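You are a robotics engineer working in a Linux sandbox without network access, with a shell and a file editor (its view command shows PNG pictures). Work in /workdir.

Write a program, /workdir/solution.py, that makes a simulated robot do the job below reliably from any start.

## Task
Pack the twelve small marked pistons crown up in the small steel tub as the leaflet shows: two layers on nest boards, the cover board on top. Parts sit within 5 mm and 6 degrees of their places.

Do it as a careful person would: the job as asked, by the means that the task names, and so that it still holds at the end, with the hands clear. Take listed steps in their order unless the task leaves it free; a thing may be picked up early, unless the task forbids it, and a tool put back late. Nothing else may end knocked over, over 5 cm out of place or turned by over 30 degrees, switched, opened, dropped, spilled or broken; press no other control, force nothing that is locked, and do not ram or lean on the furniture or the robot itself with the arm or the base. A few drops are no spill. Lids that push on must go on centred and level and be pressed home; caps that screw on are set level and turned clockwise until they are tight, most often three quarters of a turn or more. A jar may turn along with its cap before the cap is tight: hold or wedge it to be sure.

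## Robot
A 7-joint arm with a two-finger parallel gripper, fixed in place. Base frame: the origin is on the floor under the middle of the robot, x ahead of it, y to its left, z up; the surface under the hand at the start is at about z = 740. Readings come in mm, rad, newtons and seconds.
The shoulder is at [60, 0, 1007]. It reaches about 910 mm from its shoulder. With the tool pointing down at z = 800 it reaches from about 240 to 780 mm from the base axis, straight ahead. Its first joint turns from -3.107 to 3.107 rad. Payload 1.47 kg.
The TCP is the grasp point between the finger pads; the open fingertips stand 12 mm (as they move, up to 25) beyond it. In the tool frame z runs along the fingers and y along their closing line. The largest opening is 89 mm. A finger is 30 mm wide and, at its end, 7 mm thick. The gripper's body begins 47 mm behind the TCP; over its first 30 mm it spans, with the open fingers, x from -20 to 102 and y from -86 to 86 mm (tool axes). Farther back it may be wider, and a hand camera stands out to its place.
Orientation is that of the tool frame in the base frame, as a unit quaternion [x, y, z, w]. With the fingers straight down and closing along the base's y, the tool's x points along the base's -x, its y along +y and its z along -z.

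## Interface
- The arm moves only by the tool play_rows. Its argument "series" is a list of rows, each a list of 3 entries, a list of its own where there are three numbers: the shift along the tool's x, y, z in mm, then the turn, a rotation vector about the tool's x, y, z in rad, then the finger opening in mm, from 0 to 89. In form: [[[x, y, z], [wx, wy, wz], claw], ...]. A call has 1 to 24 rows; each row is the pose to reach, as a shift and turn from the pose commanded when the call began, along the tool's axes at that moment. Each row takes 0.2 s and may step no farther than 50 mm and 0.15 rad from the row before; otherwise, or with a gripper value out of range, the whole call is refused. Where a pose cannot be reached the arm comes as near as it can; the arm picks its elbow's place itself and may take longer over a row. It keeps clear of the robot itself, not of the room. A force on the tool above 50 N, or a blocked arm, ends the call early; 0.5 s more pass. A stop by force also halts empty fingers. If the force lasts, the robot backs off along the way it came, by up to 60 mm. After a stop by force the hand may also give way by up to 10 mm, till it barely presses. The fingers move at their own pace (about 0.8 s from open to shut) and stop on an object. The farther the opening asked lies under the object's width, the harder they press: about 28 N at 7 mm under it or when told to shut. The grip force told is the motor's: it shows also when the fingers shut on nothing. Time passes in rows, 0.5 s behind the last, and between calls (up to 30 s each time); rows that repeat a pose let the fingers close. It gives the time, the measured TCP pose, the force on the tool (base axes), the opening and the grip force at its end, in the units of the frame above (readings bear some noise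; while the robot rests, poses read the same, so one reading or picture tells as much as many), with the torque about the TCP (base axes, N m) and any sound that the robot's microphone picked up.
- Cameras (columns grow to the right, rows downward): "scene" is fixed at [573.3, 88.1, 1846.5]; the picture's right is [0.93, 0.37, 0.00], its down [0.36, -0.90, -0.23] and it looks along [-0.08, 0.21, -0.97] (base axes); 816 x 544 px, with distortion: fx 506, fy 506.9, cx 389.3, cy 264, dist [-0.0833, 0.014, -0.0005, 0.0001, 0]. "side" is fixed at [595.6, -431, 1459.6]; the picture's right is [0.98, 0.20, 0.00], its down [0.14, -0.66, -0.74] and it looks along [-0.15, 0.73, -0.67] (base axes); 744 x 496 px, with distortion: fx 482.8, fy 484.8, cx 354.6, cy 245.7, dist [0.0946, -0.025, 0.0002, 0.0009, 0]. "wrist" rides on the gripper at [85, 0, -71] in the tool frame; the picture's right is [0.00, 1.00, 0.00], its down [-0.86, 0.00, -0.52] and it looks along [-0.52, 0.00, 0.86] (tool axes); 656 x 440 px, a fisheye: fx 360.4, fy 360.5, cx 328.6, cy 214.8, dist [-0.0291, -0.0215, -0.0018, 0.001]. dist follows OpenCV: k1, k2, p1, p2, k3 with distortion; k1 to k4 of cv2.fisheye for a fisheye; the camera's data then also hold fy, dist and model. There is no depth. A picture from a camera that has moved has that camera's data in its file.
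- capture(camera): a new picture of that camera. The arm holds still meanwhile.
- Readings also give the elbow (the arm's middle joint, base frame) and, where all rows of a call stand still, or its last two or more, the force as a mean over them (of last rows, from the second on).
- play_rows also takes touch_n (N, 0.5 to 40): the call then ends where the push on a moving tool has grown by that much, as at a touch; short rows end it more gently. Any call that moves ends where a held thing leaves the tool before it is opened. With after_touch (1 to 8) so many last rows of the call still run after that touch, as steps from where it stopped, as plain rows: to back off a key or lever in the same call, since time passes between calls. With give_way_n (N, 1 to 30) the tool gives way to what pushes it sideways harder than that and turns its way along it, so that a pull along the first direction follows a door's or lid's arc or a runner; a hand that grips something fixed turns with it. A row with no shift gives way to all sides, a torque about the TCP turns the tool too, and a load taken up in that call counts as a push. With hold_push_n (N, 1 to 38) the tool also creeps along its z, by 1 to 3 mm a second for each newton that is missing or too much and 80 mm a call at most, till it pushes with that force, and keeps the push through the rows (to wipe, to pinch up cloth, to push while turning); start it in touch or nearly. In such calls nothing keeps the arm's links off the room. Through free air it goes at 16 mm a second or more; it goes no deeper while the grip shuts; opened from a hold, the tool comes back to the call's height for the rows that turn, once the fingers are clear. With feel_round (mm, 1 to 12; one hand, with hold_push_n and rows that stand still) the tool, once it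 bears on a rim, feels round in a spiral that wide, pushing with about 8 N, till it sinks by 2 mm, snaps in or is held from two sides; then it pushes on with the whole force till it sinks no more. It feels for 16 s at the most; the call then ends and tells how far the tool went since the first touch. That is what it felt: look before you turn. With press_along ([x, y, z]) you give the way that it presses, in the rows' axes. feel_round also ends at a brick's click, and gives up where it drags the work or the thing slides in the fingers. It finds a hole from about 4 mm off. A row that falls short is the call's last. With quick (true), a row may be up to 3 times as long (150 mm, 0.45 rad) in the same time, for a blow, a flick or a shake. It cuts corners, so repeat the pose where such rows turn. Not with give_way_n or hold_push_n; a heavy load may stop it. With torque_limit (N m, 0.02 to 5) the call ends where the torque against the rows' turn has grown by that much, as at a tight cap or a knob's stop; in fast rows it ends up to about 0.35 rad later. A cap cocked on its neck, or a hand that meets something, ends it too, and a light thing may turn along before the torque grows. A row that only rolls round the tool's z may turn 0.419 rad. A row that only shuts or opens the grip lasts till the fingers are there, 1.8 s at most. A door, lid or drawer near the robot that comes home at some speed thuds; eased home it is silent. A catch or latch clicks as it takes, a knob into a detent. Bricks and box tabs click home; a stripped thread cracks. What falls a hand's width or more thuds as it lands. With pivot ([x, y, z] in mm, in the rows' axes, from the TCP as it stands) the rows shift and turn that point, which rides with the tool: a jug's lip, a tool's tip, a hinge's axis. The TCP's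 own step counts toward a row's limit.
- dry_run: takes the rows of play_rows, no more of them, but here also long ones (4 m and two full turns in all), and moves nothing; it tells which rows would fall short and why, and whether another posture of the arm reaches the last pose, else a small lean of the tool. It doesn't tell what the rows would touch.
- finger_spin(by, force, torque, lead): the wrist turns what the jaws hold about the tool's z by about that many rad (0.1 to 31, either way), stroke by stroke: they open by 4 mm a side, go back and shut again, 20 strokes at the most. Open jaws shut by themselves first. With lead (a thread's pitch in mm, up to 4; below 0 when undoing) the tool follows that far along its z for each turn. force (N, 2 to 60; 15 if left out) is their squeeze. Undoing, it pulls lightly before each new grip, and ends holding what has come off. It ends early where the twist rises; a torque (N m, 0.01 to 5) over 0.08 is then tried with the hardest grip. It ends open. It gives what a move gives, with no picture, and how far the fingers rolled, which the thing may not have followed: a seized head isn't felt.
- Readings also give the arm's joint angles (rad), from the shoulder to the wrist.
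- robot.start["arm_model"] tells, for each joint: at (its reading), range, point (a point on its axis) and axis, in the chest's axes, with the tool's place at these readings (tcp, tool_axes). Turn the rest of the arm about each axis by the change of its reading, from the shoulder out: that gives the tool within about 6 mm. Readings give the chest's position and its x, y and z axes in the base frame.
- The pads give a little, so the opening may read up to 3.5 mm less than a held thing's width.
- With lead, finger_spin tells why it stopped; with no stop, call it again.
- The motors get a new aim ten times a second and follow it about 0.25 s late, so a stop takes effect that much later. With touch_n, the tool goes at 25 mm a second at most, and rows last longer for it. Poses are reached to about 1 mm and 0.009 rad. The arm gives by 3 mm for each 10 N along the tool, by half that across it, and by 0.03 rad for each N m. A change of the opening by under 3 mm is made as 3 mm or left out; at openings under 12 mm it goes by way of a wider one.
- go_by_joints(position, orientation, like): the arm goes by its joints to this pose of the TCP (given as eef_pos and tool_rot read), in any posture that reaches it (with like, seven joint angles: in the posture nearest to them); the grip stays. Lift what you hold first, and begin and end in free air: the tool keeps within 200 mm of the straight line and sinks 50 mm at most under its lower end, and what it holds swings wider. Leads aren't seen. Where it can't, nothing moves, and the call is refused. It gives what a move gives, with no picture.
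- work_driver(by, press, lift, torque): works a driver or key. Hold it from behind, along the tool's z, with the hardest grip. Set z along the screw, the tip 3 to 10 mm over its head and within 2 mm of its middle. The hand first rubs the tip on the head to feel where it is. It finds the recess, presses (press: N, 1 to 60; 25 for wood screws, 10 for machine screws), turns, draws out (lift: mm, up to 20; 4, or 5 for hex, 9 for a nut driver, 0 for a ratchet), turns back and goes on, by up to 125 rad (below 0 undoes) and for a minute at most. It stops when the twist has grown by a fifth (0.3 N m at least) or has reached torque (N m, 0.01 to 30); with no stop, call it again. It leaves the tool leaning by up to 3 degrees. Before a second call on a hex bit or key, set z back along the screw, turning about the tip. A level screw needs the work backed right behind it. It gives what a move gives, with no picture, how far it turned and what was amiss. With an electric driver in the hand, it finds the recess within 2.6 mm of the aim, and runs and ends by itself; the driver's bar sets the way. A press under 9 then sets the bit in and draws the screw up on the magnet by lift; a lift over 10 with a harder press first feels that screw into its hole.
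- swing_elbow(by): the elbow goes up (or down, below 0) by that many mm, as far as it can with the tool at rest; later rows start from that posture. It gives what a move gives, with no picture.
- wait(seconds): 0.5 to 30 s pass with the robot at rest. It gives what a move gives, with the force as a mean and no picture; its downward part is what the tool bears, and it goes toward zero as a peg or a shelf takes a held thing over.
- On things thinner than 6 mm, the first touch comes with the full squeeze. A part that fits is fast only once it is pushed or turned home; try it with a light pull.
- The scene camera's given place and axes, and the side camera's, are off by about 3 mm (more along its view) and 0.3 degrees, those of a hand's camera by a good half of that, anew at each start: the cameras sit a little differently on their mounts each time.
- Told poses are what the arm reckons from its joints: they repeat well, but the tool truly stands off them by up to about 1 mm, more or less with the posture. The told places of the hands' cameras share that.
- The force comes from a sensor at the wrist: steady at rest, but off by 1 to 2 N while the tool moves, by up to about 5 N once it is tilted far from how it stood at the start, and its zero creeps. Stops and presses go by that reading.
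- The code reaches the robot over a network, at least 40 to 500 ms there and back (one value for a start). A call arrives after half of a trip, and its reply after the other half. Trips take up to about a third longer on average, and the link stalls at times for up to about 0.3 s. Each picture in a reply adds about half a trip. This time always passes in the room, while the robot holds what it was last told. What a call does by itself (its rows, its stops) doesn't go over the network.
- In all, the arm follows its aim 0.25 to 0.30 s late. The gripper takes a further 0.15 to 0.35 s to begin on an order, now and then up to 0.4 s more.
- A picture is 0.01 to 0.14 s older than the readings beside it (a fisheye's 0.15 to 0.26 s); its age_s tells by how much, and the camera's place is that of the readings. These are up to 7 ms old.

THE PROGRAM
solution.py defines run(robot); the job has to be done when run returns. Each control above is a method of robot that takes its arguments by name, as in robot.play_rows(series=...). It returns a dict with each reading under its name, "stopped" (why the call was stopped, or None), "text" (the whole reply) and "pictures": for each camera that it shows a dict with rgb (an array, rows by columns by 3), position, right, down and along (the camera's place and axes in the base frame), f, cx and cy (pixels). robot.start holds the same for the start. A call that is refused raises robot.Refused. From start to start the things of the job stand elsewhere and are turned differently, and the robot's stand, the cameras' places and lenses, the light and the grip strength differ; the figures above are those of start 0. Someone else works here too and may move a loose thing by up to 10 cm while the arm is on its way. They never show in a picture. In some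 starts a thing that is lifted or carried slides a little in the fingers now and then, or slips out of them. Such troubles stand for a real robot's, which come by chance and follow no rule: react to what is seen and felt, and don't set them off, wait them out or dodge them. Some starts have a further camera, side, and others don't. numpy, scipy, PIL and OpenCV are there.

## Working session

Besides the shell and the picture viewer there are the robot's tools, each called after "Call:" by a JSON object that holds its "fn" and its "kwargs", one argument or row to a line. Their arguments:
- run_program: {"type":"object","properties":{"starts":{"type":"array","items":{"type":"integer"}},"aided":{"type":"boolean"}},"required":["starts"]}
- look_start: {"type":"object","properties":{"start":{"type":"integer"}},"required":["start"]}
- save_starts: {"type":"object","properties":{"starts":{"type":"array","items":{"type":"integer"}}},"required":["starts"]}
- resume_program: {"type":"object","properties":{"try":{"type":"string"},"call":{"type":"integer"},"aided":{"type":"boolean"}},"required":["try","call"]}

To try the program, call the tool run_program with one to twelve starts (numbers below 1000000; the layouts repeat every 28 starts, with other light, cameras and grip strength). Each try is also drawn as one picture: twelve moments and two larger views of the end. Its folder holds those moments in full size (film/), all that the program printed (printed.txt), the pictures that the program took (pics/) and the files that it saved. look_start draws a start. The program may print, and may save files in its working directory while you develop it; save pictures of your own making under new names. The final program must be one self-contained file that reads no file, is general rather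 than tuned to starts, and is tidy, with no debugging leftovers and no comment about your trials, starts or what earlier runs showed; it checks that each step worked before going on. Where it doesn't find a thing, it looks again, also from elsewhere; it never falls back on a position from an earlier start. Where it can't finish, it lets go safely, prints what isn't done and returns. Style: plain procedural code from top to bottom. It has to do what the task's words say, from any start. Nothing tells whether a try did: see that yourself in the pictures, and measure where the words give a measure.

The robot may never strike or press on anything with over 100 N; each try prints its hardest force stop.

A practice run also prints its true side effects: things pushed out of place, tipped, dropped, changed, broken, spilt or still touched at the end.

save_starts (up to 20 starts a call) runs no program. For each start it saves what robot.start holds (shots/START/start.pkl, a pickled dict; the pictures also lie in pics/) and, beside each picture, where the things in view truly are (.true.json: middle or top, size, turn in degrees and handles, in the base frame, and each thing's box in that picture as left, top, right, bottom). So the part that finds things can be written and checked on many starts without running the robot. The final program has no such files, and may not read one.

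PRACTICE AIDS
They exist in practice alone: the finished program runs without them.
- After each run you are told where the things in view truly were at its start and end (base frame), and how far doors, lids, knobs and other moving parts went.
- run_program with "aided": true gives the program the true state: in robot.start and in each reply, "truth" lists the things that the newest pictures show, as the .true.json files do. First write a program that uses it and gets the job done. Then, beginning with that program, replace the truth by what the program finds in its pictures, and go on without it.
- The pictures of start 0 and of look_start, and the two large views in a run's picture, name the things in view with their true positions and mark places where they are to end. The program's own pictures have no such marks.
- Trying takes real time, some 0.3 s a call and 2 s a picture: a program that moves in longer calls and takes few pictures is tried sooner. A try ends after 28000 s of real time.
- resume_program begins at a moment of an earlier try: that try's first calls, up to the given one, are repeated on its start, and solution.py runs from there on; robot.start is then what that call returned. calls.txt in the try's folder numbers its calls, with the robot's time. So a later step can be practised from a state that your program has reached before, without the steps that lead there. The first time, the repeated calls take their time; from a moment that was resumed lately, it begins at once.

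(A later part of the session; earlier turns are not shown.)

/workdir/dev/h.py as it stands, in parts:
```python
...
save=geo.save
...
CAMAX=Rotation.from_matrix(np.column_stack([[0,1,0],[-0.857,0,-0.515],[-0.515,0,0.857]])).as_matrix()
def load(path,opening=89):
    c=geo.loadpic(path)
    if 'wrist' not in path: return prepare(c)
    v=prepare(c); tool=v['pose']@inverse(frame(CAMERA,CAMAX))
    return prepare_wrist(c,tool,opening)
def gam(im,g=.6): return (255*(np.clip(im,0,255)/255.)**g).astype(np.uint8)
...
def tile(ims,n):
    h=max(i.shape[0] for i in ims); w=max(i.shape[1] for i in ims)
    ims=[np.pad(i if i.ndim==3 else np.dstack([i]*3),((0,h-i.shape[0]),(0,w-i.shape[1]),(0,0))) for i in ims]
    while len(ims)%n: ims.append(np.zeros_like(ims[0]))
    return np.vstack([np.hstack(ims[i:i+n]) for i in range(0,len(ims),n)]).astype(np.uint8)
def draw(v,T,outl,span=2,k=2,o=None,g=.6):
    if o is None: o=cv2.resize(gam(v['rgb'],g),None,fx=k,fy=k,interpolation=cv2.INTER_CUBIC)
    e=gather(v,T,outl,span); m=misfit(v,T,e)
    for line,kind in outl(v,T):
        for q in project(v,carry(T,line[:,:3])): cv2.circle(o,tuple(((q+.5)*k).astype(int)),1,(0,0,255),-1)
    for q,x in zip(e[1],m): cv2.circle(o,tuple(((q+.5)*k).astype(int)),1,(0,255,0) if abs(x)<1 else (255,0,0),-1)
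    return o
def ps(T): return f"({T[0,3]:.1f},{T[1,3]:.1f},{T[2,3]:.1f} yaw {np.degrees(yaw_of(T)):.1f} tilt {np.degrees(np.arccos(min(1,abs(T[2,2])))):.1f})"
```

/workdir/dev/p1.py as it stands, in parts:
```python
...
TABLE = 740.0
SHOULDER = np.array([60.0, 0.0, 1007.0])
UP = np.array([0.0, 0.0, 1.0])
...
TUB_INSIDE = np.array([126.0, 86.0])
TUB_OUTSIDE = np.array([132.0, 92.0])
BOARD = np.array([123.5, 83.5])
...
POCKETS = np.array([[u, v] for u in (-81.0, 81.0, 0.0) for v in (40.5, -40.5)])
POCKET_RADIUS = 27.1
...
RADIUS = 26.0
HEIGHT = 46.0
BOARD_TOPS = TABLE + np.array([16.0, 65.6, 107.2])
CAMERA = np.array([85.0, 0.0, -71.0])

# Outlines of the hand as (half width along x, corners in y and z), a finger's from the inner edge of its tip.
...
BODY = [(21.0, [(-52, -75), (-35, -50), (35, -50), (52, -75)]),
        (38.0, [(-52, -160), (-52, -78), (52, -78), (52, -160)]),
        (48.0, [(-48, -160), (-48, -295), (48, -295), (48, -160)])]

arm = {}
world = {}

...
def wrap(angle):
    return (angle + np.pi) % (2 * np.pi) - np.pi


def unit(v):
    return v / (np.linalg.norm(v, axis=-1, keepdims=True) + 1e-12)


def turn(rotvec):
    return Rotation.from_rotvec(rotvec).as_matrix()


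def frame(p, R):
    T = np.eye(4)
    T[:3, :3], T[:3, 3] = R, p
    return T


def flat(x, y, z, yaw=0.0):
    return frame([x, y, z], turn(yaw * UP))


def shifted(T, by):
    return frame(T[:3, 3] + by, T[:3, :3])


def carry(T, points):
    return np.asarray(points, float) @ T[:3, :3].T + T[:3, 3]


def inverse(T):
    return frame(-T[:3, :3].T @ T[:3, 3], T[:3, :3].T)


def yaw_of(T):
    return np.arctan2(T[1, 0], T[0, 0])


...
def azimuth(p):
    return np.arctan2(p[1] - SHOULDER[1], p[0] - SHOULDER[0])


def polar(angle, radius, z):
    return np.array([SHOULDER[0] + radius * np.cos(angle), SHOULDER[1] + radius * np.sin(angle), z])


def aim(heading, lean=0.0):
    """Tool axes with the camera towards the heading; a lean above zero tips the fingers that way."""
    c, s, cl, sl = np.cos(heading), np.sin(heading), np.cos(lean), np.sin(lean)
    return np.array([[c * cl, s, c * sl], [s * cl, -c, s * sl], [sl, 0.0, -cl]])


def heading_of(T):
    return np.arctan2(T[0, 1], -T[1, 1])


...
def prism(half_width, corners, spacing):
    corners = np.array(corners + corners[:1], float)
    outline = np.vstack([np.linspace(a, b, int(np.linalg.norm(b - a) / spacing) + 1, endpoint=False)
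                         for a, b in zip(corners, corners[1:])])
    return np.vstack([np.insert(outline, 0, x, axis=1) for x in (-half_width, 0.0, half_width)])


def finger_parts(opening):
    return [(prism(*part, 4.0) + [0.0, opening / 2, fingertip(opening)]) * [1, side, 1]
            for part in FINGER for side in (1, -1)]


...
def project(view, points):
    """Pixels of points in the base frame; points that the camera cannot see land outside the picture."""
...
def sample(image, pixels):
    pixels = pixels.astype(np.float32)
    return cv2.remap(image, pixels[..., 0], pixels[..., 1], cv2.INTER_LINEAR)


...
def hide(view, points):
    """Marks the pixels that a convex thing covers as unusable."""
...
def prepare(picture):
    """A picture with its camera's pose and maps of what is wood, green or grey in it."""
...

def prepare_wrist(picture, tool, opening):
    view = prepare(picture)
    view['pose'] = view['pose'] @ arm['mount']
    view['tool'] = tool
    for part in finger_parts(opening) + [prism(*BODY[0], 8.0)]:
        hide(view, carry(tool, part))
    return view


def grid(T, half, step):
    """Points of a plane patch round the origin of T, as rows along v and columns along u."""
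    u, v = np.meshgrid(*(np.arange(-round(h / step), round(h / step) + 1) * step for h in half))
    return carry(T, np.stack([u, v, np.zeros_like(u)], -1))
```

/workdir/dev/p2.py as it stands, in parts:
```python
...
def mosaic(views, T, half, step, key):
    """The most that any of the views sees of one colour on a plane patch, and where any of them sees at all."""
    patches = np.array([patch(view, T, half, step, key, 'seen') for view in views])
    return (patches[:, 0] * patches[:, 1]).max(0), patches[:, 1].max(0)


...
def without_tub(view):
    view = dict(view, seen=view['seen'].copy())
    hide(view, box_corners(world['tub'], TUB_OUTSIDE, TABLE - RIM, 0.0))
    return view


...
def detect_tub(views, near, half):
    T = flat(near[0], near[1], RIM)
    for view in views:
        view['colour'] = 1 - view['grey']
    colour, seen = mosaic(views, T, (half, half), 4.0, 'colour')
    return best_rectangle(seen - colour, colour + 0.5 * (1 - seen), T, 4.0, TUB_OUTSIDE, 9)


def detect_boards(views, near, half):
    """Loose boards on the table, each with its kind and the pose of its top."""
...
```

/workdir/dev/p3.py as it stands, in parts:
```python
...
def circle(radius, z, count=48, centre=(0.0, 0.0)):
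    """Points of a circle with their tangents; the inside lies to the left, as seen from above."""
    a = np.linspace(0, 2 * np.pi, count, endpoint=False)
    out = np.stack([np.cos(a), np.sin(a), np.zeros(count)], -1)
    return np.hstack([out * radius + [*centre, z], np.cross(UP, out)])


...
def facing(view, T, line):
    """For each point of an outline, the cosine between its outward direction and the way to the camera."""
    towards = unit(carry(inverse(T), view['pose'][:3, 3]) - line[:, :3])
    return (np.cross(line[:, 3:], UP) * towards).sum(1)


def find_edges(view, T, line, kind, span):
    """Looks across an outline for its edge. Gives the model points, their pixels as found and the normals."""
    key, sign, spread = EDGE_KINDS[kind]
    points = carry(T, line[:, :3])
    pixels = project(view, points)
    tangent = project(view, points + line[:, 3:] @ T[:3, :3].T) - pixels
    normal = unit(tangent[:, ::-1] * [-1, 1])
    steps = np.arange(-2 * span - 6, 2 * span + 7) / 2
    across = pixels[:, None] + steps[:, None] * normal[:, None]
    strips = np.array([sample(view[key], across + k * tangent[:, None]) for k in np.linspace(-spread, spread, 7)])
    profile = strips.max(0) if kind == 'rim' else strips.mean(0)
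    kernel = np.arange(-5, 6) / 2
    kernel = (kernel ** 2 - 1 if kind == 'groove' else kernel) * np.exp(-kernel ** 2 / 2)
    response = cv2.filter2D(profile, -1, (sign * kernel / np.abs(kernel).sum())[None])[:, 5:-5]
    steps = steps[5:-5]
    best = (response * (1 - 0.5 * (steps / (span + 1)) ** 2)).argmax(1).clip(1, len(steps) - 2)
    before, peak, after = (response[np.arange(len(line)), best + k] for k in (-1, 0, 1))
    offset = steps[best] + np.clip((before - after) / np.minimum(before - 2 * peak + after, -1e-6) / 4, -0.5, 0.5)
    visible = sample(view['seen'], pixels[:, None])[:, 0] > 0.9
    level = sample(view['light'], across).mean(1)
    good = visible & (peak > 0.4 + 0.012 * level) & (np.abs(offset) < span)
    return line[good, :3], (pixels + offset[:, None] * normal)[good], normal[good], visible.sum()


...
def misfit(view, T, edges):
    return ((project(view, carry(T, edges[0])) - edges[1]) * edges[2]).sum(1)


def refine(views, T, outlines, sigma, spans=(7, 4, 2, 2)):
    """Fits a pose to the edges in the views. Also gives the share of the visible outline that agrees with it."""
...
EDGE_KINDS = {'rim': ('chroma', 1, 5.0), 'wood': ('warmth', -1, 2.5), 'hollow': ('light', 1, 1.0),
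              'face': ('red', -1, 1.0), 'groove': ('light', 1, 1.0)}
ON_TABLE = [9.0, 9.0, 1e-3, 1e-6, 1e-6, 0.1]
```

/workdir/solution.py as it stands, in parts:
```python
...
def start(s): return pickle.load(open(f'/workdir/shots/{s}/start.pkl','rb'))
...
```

View /workdir/v/a.png

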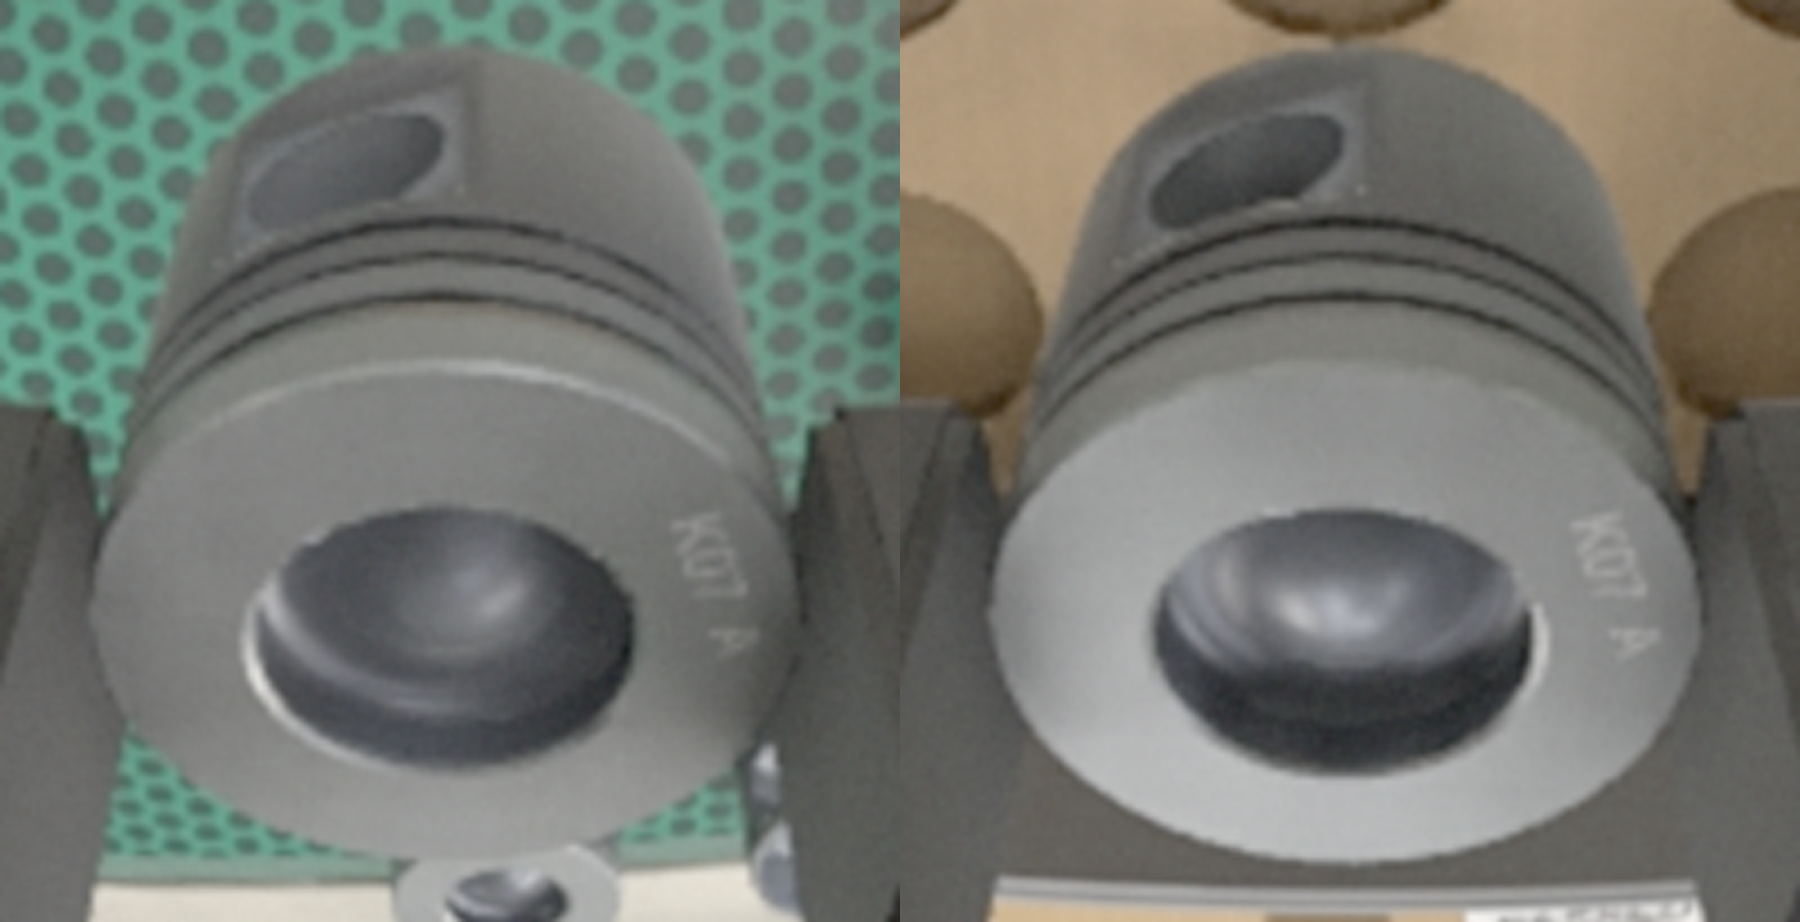

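```bash
cd /workdir; python3 - <<'EOF'
s=open('dev/p1.py').read()
s=s.replace("TUB_OUTSIDE = np.array([132.0, 92.0])","TUB_OUTSIDE = np.array([134.5, 94.5])")
open('dev/p1.py','w').write(s)
s=open('dev/p3.py').read()
s=s.replace("'face': ('red', -1, 1.0), 'groove'","'face': ('red', -1, 1.0), 'outline': ('chroma', 1, 1.0), 'groove'")
s=s.replace("strips.max(0) if kind == 'rim' else","strips.max(0) if key == 'chroma' else")
open('dev/p3.py','w').write(s)
EOF
cat > dev/t4.py <<'EOF'
exec(open('dev/h.py').read())
G=dict(g1=-5.5,g2=-9.8,g3=-14.,bowl=13.6,crown=25.6,foot=-45.5)
def near(view,T,line,lim=0.15): return line[facing(view,T,line)>lim]
def outl(view,T):
    return [(circle(G['bowl'],0,32),'hollow'),(circle(G['crown'],0,60),'face'),(near(view,T,circle(26,G['foot'],90),0.05),'outline')]+[(near(view,T,circle(26,G[k],72),0.1),'groove') for k in ('g1','g2','g3')]
ims=[]
for p in ['038','042']:
    v=load(f'runs/008_start19/pics/{p}_wrist.png',52)
    tool=v['tool']; T=flat(*carry(tool,[0,0,8]))
    o0=lambda v,T: outl(v,T)[:3]
    T,q=refine([v],T,o0,[5,5,5,.05,.05,1e-6],(10,7,4,2,2))
    print(ps(inverse(tool)@T),q)
    # profile down the near side
    ln=near(v,T,circle(26,0,90),.45)
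    zs=np.arange(1,-20,-.25); pr=[sample(v['light'],project(v,carry(T,ln[:,:3]+[0,0,z]))[None]).mean() for z in zs]
    pr=np.array(pr); print([ (float(zs[i]),round(float(pr[i]))) for i in range(1,len(zs)-1) if pr[i]<pr[i-1] and pr[i]<pr[i+1]])
    for i,(line,kind) in enumerate(outl(v,T)):
        e=find_edges(v,T,line,kind,3); m=misfit(v,T,e); print(kind,len(m),e[3],np.round(np.percentile(-m,[10,50,90]),2))
    ims.append(draw(v,T,outl,k=4)[165*4:370*4,225*4:425*4])
save('v/a.png',tile(ims,2))
EOF
python3 dev/t4.py
```

```text
(1.2,-1.6,10.0 yaw -49.2 tilt 0.3) 0.883495145631068
[(-0.5, 76), (-6.25, 30), (-11.25, 31), (-15.75, 24)]
hollow 31 32 [-0.4  -0.13  0.28]
face 32 37 [-0.11  0.04  0.46]
outline 34 34 [-0.31  0.01  0.4 ]
groove 23 23 [0.13 1.03 1.38]
groove 20 24 [1.41 2.11 2.39]
groove 19 25 [1.52 2.51 2.72]
(1.1,-1.8,9.9 yaw 41.0 tilt 0.3) 0.875
[(-0.75, 66), (-6.5, 21), (-11.5, 24), (-16.0, 13)]
hollow 32 32 [-0.4   0.43  1.34]
face 39 39 [-1.24 -0.03  0.28]
outline 33 33 [-0.17  0.03  0.15]
groove 23 23 [0.68 1.57 2.01]
groove 19 24 [0.58 2.47 2.9 ]
groove 14 25 [1.44 2.39 2.89]
```

View /workdir/v/a.png

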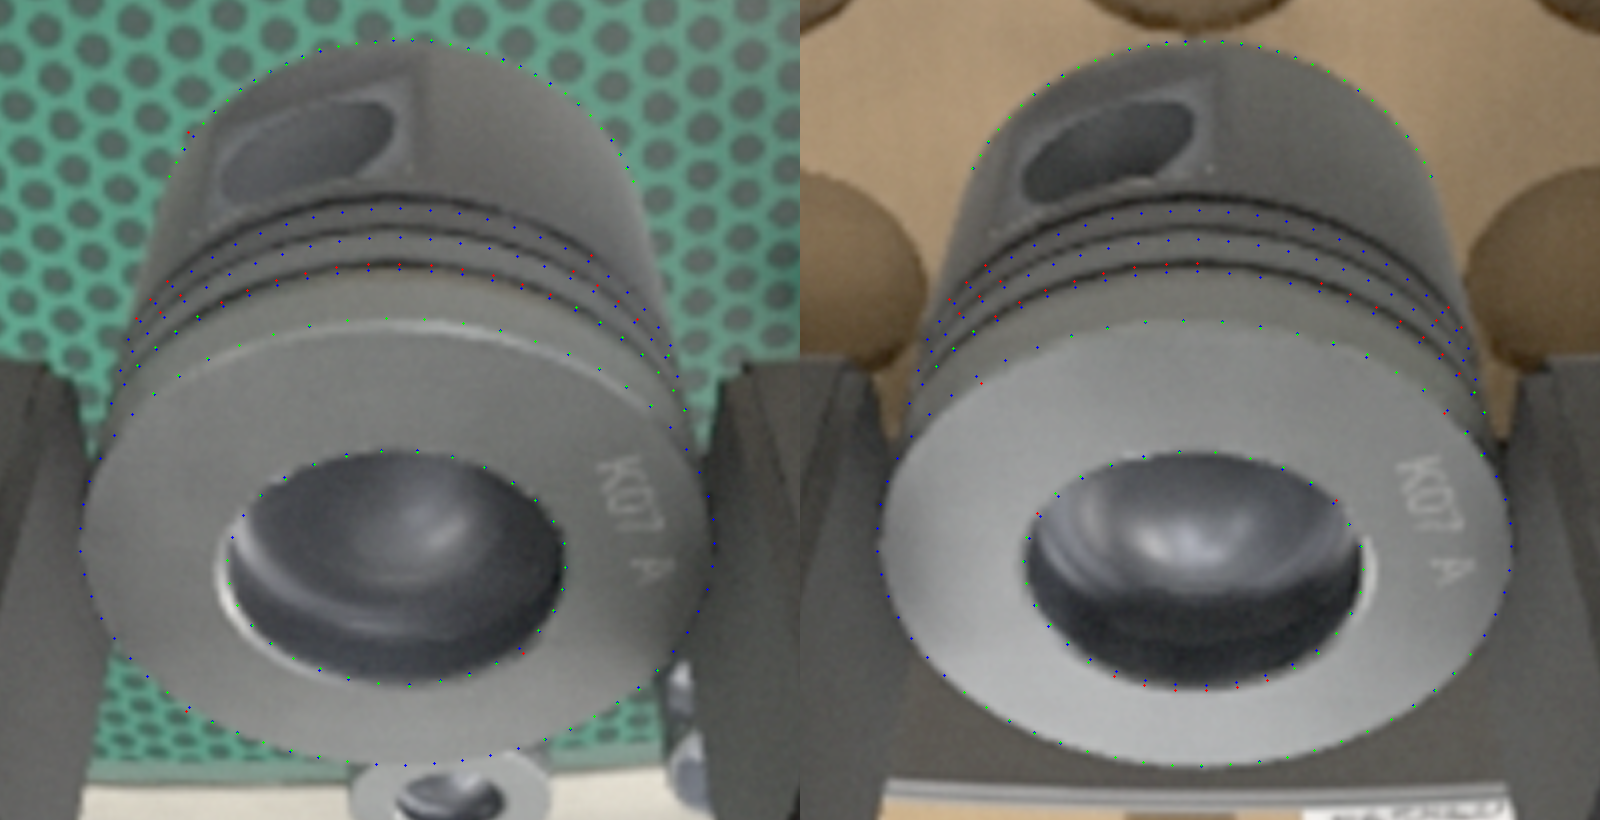

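```bash
cd /workdir; cat > dev/p3.py <<'EOF'
# ---------------------------------------------------------------- measuring things by their edges

def circle(radius, z, count, centre=(0.0, 0.0)):
    """An outline: rows of point, tangent and outward direction."""
    a = np.linspace(0, 2 * np.pi, count, endpoint=False)
    out = np.stack([np.cos(a), np.sin(a), np.zeros(count)], -1)
    return np.hstack([out * radius + [*centre, z], np.cross(UP, out), out])


def straight(a, b, out, spacing):
    points = np.linspace(a, b, int(np.linalg.norm(b - a) / spacing))
    return np.hstack([points, np.tile([*unit(b - a), *out], (len(points), 1))])


def rectangle(half, z):
    sides = []
    for out in np.array([[1.0, 0, 0], [0, 1.0, 0], [-1.0, 0, 0], [0, -1.0, 0]]):
        middle, along = out * [*half, 0] + z * UP, np.cross(UP, out) * [*(half - 7), 0]
        sides.append(straight(middle - along, middle + along, out, 8.0))
    return np.vstack(sides)


def eye(view, T):
    return carry(inverse(T), view['pose'][:3, 3])


def facing(view, T, line):
    """For each point of an outline, the cosine between its outward direction and the way to the camera."""
    return (line[:, 6:] * unit(eye(view, T) - line[:, :3])).sum(1)


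def find_edges(view, T, line, kind, span):
    """Looks across an outline for its edge. Gives the model points, their pixels as found and the normals."""
    key, sign, spread = EDGE_KINDS[kind]
    pixels, ahead, outside = (project(view, carry(T, line[:, :3] + by)) for by in (0, line[:, 3:6], line[:, 6:]))
    tangent = ahead - pixels
    normal = unit(tangent[:, ::-1] * [-1, 1])
    normal *= np.where((normal * (outside - pixels)).sum(1, keepdims=True) < 0, -1, 1)
    steps = np.arange(-2 * span - 6, 2 * span + 7) / 2
    across = pixels[:, None] + steps[:, None] * normal[:, None]
    strips = np.array([sample(view[key], across + k * tangent[:, None]) for k in np.linspace(-spread, spread, 7)])
    profile = strips.max(0) if key == 'chroma' else strips.mean(0)
    kernel = np.arange(-5, 6) / 2
    kernel = (kernel ** 2 - 1 if kind == 'groove' else kernel) * np.exp(-kernel ** 2 / 2)
    kernel = sign * (kernel - kernel.mean()) / np.abs(kernel).sum()
    response, steps = cv2.filter2D(profile, -1, kernel[None])[:, 5:-5], steps[5:-5]
    best = (response * (1 - 0.5 * (steps / (span + 1)) ** 2)).argmax(1).clip(1, len(steps) - 2)
    before, peak, after = (response[np.arange(len(line)), best + k] for k in (-1, 0, 1))
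    offset = steps[best] + np.clip((before - after) / np.minimum(before - 2 * peak + after, -1e-6) / 4, -0.5, 0.5)
    visible = sample(view['seen'], pixels[:, None])[:, 0] > 0.9
    level = sample(view['light'], across).mean(1)
    good = visible & (peak > 0.4 + 0.012 * level) & (np.abs(offset) < span)
    return line[good, :3], (pixels + offset[:, None] * normal)[good], normal[good], visible.sum()


def gather(view, T, outlines, span):
    found = [find_edges(view, T, line, kind, span) for line, kind in outlines(view, T) if len(line)]
    found.append((np.zeros((0, 3)), np.zeros((0, 2)), np.zeros((0, 2)), 0))
    return [np.vstack([f[k] for f in found]) for k in range(3)] + [sum(f[3] for f in found)]


def misfit(view, T, edges):
    return ((project(view, carry(T, edges[0])) - edges[1]) * edges[2]).sum(1)


def nudge(T, change):
    """The pose shifted and turned along its own axes."""
    return T @ frame(change[:3], turn(change[3:]))


def solve(misses, sigma, width, so_far):
    """The change that best explains the misses (in pixels); outliers are dropped and sigma holds each part back."""
    sigma = np.asarray(sigma, float)
    first = misses(np.zeros(len(sigma)))
    slope = np.column_stack([(misses(row * 1e-4) - first) / 1e-4 for row in np.diag(sigma)])
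    x = np.zeros(len(sigma))
    for scale in width * np.array([4.0, 2.0, 1.5, 1.0, 1.0, 1.0]):
        weight = np.clip(1 - ((first + slope @ x) / scale) ** 2, 0, 1) ** 2
        x = -np.linalg.solve(slope.T @ (slope * weight[:, None]) + np.eye(len(x)),
                             slope.T @ (weight * first) + so_far / sigma)
    return x * sigma, first + slope @ x


def refine(views, T, outlines, sigma, spans=(7, 4, 2, 2)):
    """Fits a pose to the edges in the views. Also gives the share of the visible outline that agrees with it."""
    total, share = np.zeros(6), 0.0
    for span in spans:
        edges = [gather(view, T, outlines, span) for view in views]
        if sum(len(e[0]) for e in edges) < 12:
            return T, 0.0
        change, left = solve(lambda c: np.hstack([misfit(v, nudge(T, c), e) for v, e in zip(views, edges)]),
                             sigma, 0.75 * span, total)
        T, total = nudge(T, change), total + change
        share = (np.abs(left) < 1.2).sum() / sum(e[3] for e in edges)
    return T, share


def tub_outlines(view, T):
    line = rectangle(TUB_OUTSIDE, -3.0)
    return [(line[facing(view, T, line) < 0.03], 'rim')]


def cover_outlines(view, T):
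    line = rectangle(BOARD, 0.0)
    return [(line[facing(view, T, line) < 0.1], 'wood')]


def pocket_outlines(pockets):
    return lambda view, T: [(circle(POCKET_RADIUS, 0.0, 40, centre), 'hollow') for centre in pockets]


def nest_outlines(view, T):
    return cover_outlines(view, T) + pocket_outlines(POCKETS)(view, T)


def silhouette(view, T):
    """The outline of a piston against what lies behind it. Its frame sits in its middle, z towards the crown."""
    x, y, z = eye(view, T)
    lines = []
    for end in (1, -1):
        line = circle(RADIUS, end * (HEIGHT / 2 - 0.5), 72)
        line = line[facing(view, T, line) * (end * z - HEIGHT / 2) < 0]
        line[:, 8] = end
        lines.append(line)
    if np.hypot(x, y) > RADIUS + 5:
        for a in np.arctan2(y, x) + np.array([1, -1]) * np.arccos(RADIUS / np.hypot(x, y)):
            out = np.array([np.cos(a), np.sin(a), 0.0])
            lines.append(straight(RADIUS * out - 20 * UP, RADIUS * out + 20 * UP, out, 3.0))
    return [(np.vstack(lines), 'outline')]


def crown_outlines(view, T):
    return [(circle(BOWL_RADIUS, HEIGHT / 2, 32), 'hollow'), (circle(RADIUS - 0.4, HEIGHT / 2, 60), 'face')]


def skirt_outlines(view, T):
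    return [(circle(RADIUS - 0.2, -HEIGHT / 2, 60), 'face')]


def upright_outlines(view, T):
    grooves = np.vstack([circle(RADIUS, HEIGHT / 2 - depth, 72) for depth in GROOVES])
    return crown_outlines(view, T) + silhouette(view, T) + [(grooves[facing(view, T, grooves) > 0.25], 'groove')]


def fit_mount(views, cover):
    """Finds how the wrist camera really sits from views of the cover that differ only by a roll of the wrist."""
    total = np.zeros(12)
    sigma = [3.0, 3.0, 4.0, 0.005, 0.005, 0.005, 20.0, 20.0, 0.1, 0.003, 0.003, 0.1]
    for span in (10, 6, 3, 2, 2):
        def posed(view, change):
            return dict(view, pose=nudge(view['pose'], (total + change)[:6]))

        edges = [gather(posed(view, 0), nudge(cover, total[6:]), cover_outlines, span) for view in views]
        change, left = solve(lambda c: np.hstack([misfit(posed(v, c), nudge(cover, (total + c)[6:]), e)
                                                  for v, e in zip(views, edges)]), sigma, 0.75 * span, total)
        total += change
    return nudge(np.eye(4), total[:6]), (np.abs(left) < 1.0).sum() / max(sum(e[3] for e in edges), 100)
EOF
python3 - <<'EOF'
s=open('/workdir/dev/p1.py').read()
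s=s.replace("""HEIGHT = 46.0
""","""HEIGHT = 46.0
BOWL_RADIUS = 13.7
GROOVES = (6.3, 11.3, 15.8)
""")
s=s.replace("""arm = {}
""","""LENS = (18.0, [(-18, -60), (-18, -100), (18, -100), (18, -60)])

# Kinds of edge: the map that shows it, whether that rises outwards, and over how many mm along it to look.
EDGE_KINDS = {'rim': ('chroma', 1, 5.0), 'wood': ('warmth', -1, 2.5), 'hollow': ('light', 1, 1.0),
              'face': ('red', -1, 1.0), 'outline': ('chroma', 1, 1.0), 'groove': ('light', 1, 1.0)}
# How far a fit may shift (mm) and turn (rad) a pose along its own axes.
LYING_FLAT = [9.0, 9.0, 0.5, 1e-6, 1e-6, 0.1]

arm = {}
""")
s=s.replace("""(48, -160)])]

LENS""","""(48, -160)])]
LENS""")
open('/workdir/dev/p1.py','w').write(s)
EOF
cat > dev/p4.py <<'EOF'
# ---------------------------------------------------------------- where the hand can be

def hand_points(opening):
    parts = finger_parts(opening) + [prism(*part, 8.0) for part in BODY]
    lens = prism(*LENS, 9.0)
    return np.vstack(parts + [lens + [CAMERA[0], 0, 0], lens * [1, 0.7, 1] + [CAMERA[0] - 36, 0, -15]])


def posture(T):
    """With the elbow up: how far the wrist is from the shoulder, how much it is bent and how far it is rolled."""
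    along = T[:3, 2]
    flange = T[:3, 3] - 247.0 * along
    forearm = unit(flange - SHOULDER)
    for _ in range(3):
        away = unit(forearm - (forearm @ along) * along)
        line = flange - 76.0 * away - SHOULDER
        span, line = np.linalg.norm(line), unit(line)
        droop = np.arccos(np.clip((351.0 ** 2 + span ** 2 - 297.7 ** 2) / (702.0 * span), -1, 1)) + 0.22
        forearm = np.cos(droop) * line + np.sin(droop) * unit(line[2] * line - UP)
    return span, np.arccos(forearm @ along), np.arctan2(T[:3, 1] @ away, T[:3, 0] @ away)


def twist(T):
    """The heading of the hand against the way from the shoulder; half a turn lies beyond the last joint's range."""
    return wrap(heading_of(T) - azimuth(T[:3, 3]))


def within_reach(T):
    span, bend, roll = posture(T)
    return 250 < span < SPAN and bend > 0.2 and abs(roll) < 2.65 and abs(twist(T)) < 2.7


def drawn_in(T):
    """The pose, moved towards the robot as far as the arm's length demands."""
    for _ in range(3):
        T = shifted(T, -max(posture(T)[0] - SPAN, 0) * unit((T[:3, 3] - SHOULDER) * [1, 1, 0]))
    return T
EOF
cat > dev/p5.py <<'EOF'
# ---------------------------------------------------------------- moving and looking

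def note(reply):
    arm['tool'] = frame(reply['eef_pos'], Rotation.from_quat(reply['tool_rot']).as_matrix())
    arm['width'] = reply['gripper_width']
    return reply


def between(A, B, t):
    """A pose on the straight way from A to B; the wrist rolls the way that stays within its range."""
    p = A[:3, 3] + t * (B[:3, 3] - A[:3, 3])
    first, last = (turn(-heading_of(T) * UP) @ T[:3, :3] for T in (A, B))
    heading = azimuth(p) + twist(A) + t * (twist(B) - twist(A))
    return frame(p, turn(heading * UP) @ first @ turn(t * Rotation.from_matrix(first.T @ last).as_rotvec()))


def stride(A, B):
    """The way from A to B, in rows at full speed."""
    return max(np.linalg.norm(B[:3, 3] - A[:3, 3]) / 45,
               Rotation.from_matrix(A[:3, :3].T @ B[:3, :3]).magnitude() / 0.135)


def line_to(A, B, pace=1.0):
    count = int(max(stride(A, B), abs(twist(B) - twist(A)) / 0.135) / pace) + 1
    while True:
        poses = [between(A, B, k / count) for k in range(count + 1)]
        if max(stride(a, b) for a, b in zip(poses, poses[1:])) <= pace * 1.02:
            return poses[1:]
        count += 1


def play(robot, poses, **options):
    """Runs through the poses, with the opening last asked for. Gives the reply of the last call."""
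    for first in range(0, len(poses), 24):
        steps = [inverse(arm['tool']) @ T for T in poses[first:first + 24]]
        series = [[T[:3, 3].tolist(), Rotation.from_matrix(T[:3, :3]).as_rotvec().tolist(), arm['opening']]
                  for T in steps]
        reply = note(robot.play_rows(series=series, **options))
        if reply['stopped']:
            break
    return reply


def look(robot):
    picture = robot.capture(camera='wrist')['pictures']['wrist']
    return prepare_wrist(picture, arm['width'])


def camera_over(point, height, heading=None):
    """The tool's pose with the wrist camera looking straight down on a point."""
    R = aim(azimuth(point) if heading is None else heading, np.radians(31))
    return frame([point[0], point[1], height] - R @ CAMERA, R)
EOF
python3 - <<'EOF'
s=open('/workdir/dev/p1.py').read()
s=s.replace("""def prepare_wrist(picture, tool, opening):
    view = prepare(picture)
    view['pose'] = view['pose'] @ arm['mount']
    view['tool'] = tool
    for part in finger_parts(opening) + [prism(*BODY[0], 8.0)]:
        hide(view, carry(tool, part))
""","""def prepare_wrist(picture, opening):
    view = prepare(picture)
    view['tool'] = view['pose'] @ inverse(arm['camera'])
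    view['pose'] = view['pose'] @ arm['mount']
    for part in finger_parts(opening) + [prism(*BODY[0], 8.0)]:
        hide(view, carry(view['tool'], part))
""")
s=s.replace("UP = np","SPAN = 637.0\nUP = np",1)
open('/workdir/dev/p1.py','w').write(s)
s=open('/workdir/dev/h.py').read()
s=s.replace("""    v=prepare(c); tool=v['pose']@inverse(frame(CAMERA,CAMAX))
    return prepare_wrist(c,tool,opening)""","""    return prepare_wrist(c,opening)
arm['camera']=frame(CAMERA,CAMAX)""")
open('/workdir/dev/h.py','w').write(s)
EOF
cat > dev/x1.py <<'EOF'
def run(robot):
    note(robot.start); arm['mount']=np.eye(4); arm['opening']=14.0
    arm['camera']=inverse(arm['tool'])@prepare(robot.start['pictures']['wrist'])['pose']
    v=prepare(robot.start['pictures']['scene']); T=flat(60,0,TABLE)
    g,seen=mosaic([v],T,(800,800),8.0,'green'); pts=grid(T,(800,800),8.0)[...,:2]-SHOULDER[:2]; r=np.linalg.norm(pts,axis=-1)
    d=(unit(pts)*(g*(r>350)*(r<800))[...,None]).sum((0,1)); az=np.arctan2(d[1],d[0])
    T=camera_over(polar(az,600,0),1250)
    note(robot.go_by_joints(position=T[:3,3].tolist(),orientation=Rotation.from_matrix(T[:3,:3]).as_quat().tolist(),like=[az,0.1,0,1.3,0,1.0,0]))
    def go(T,rest=1,tag=''):
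        r=play(robot,line_to(arm['tool'],T)+[T]*rest)
        if tag: print(tag,r['stopped'],np.round(arm['tool'][:3,3]-T[:3,3],1),np.round(Rotation.from_matrix(arm['tool'][:3,:3]@T[:3,:3].T).as_rotvec()*1000),np.round(r['joint angles'],2),np.round(posture(T),2))
        return r
    vs=[]
    for da in (0.5,-0.5,0):
        go(camera_over(polar(az+da,600,0),1250),tag='s'); vs.append(look(robot))
    tub,sc=detect_tub(vs,polar(az,520,0),450); world['tub']=tub
    bs=detect_boards([without_tub(v) for v in vs],polar(az,520,0),600)
    cover=[b for b in bs if b['kind']=='cover'][0]['pose']
    cv=[]
    for k in (-2.1,0,2.1):
        go(frame([*cover[:2,3],900],aim(azimuth(cover[:3,3])+k)),2,'c'); cv.append(look(robot))
    m,q=fit_mount(cv,cover); arm['mount']=m
    print('mount',np.round(m[:3,3],2),np.round(np.degrees(Rotation.from_matrix(m[:3,:3]).as_rotvec()),2),q)
    go(camera_over(tub[:3,3],1090),tag='t'); v=look(robot)
    T,q=refine([v],tub,tub_outlines,[9,9,3,1e-6,1e-6,.1]); print('tub',np.round(T[:3,3],1),np.degrees(yaw_of(T)),q)
    for h,l in ((0.7,0.3),(-2.2,0.2)):
        T=drawn_in(frame([*tub[:2,3],960],aim(az+h,l)))
        go(T,0,'a')
        for i in range(3): go(T,0,' .')
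        T=shifted(T,[0,0,-50]); T=drawn_in(T); go(T,0,'d')
        for i in range(2): go(T,0,' .')
        T=shifted(T,[0,0,-12]); r=play(robot,line_to(arm['tool'],T,0.1),touch_n=4); print(' e',np.round(arm['tool'][:3,3]-T[:3,3],1))
        r=note(robot.wait(seconds=1)); print(' w',np.round(arm['tool'][:3,3]-T[:3,3],1))
        go(shifted(T,[0,0,50]))
EOF
cat dev/p[1-5].py dev/x1.py > solution.py; python3 -c "import solution"
```

```text
(no output)
```

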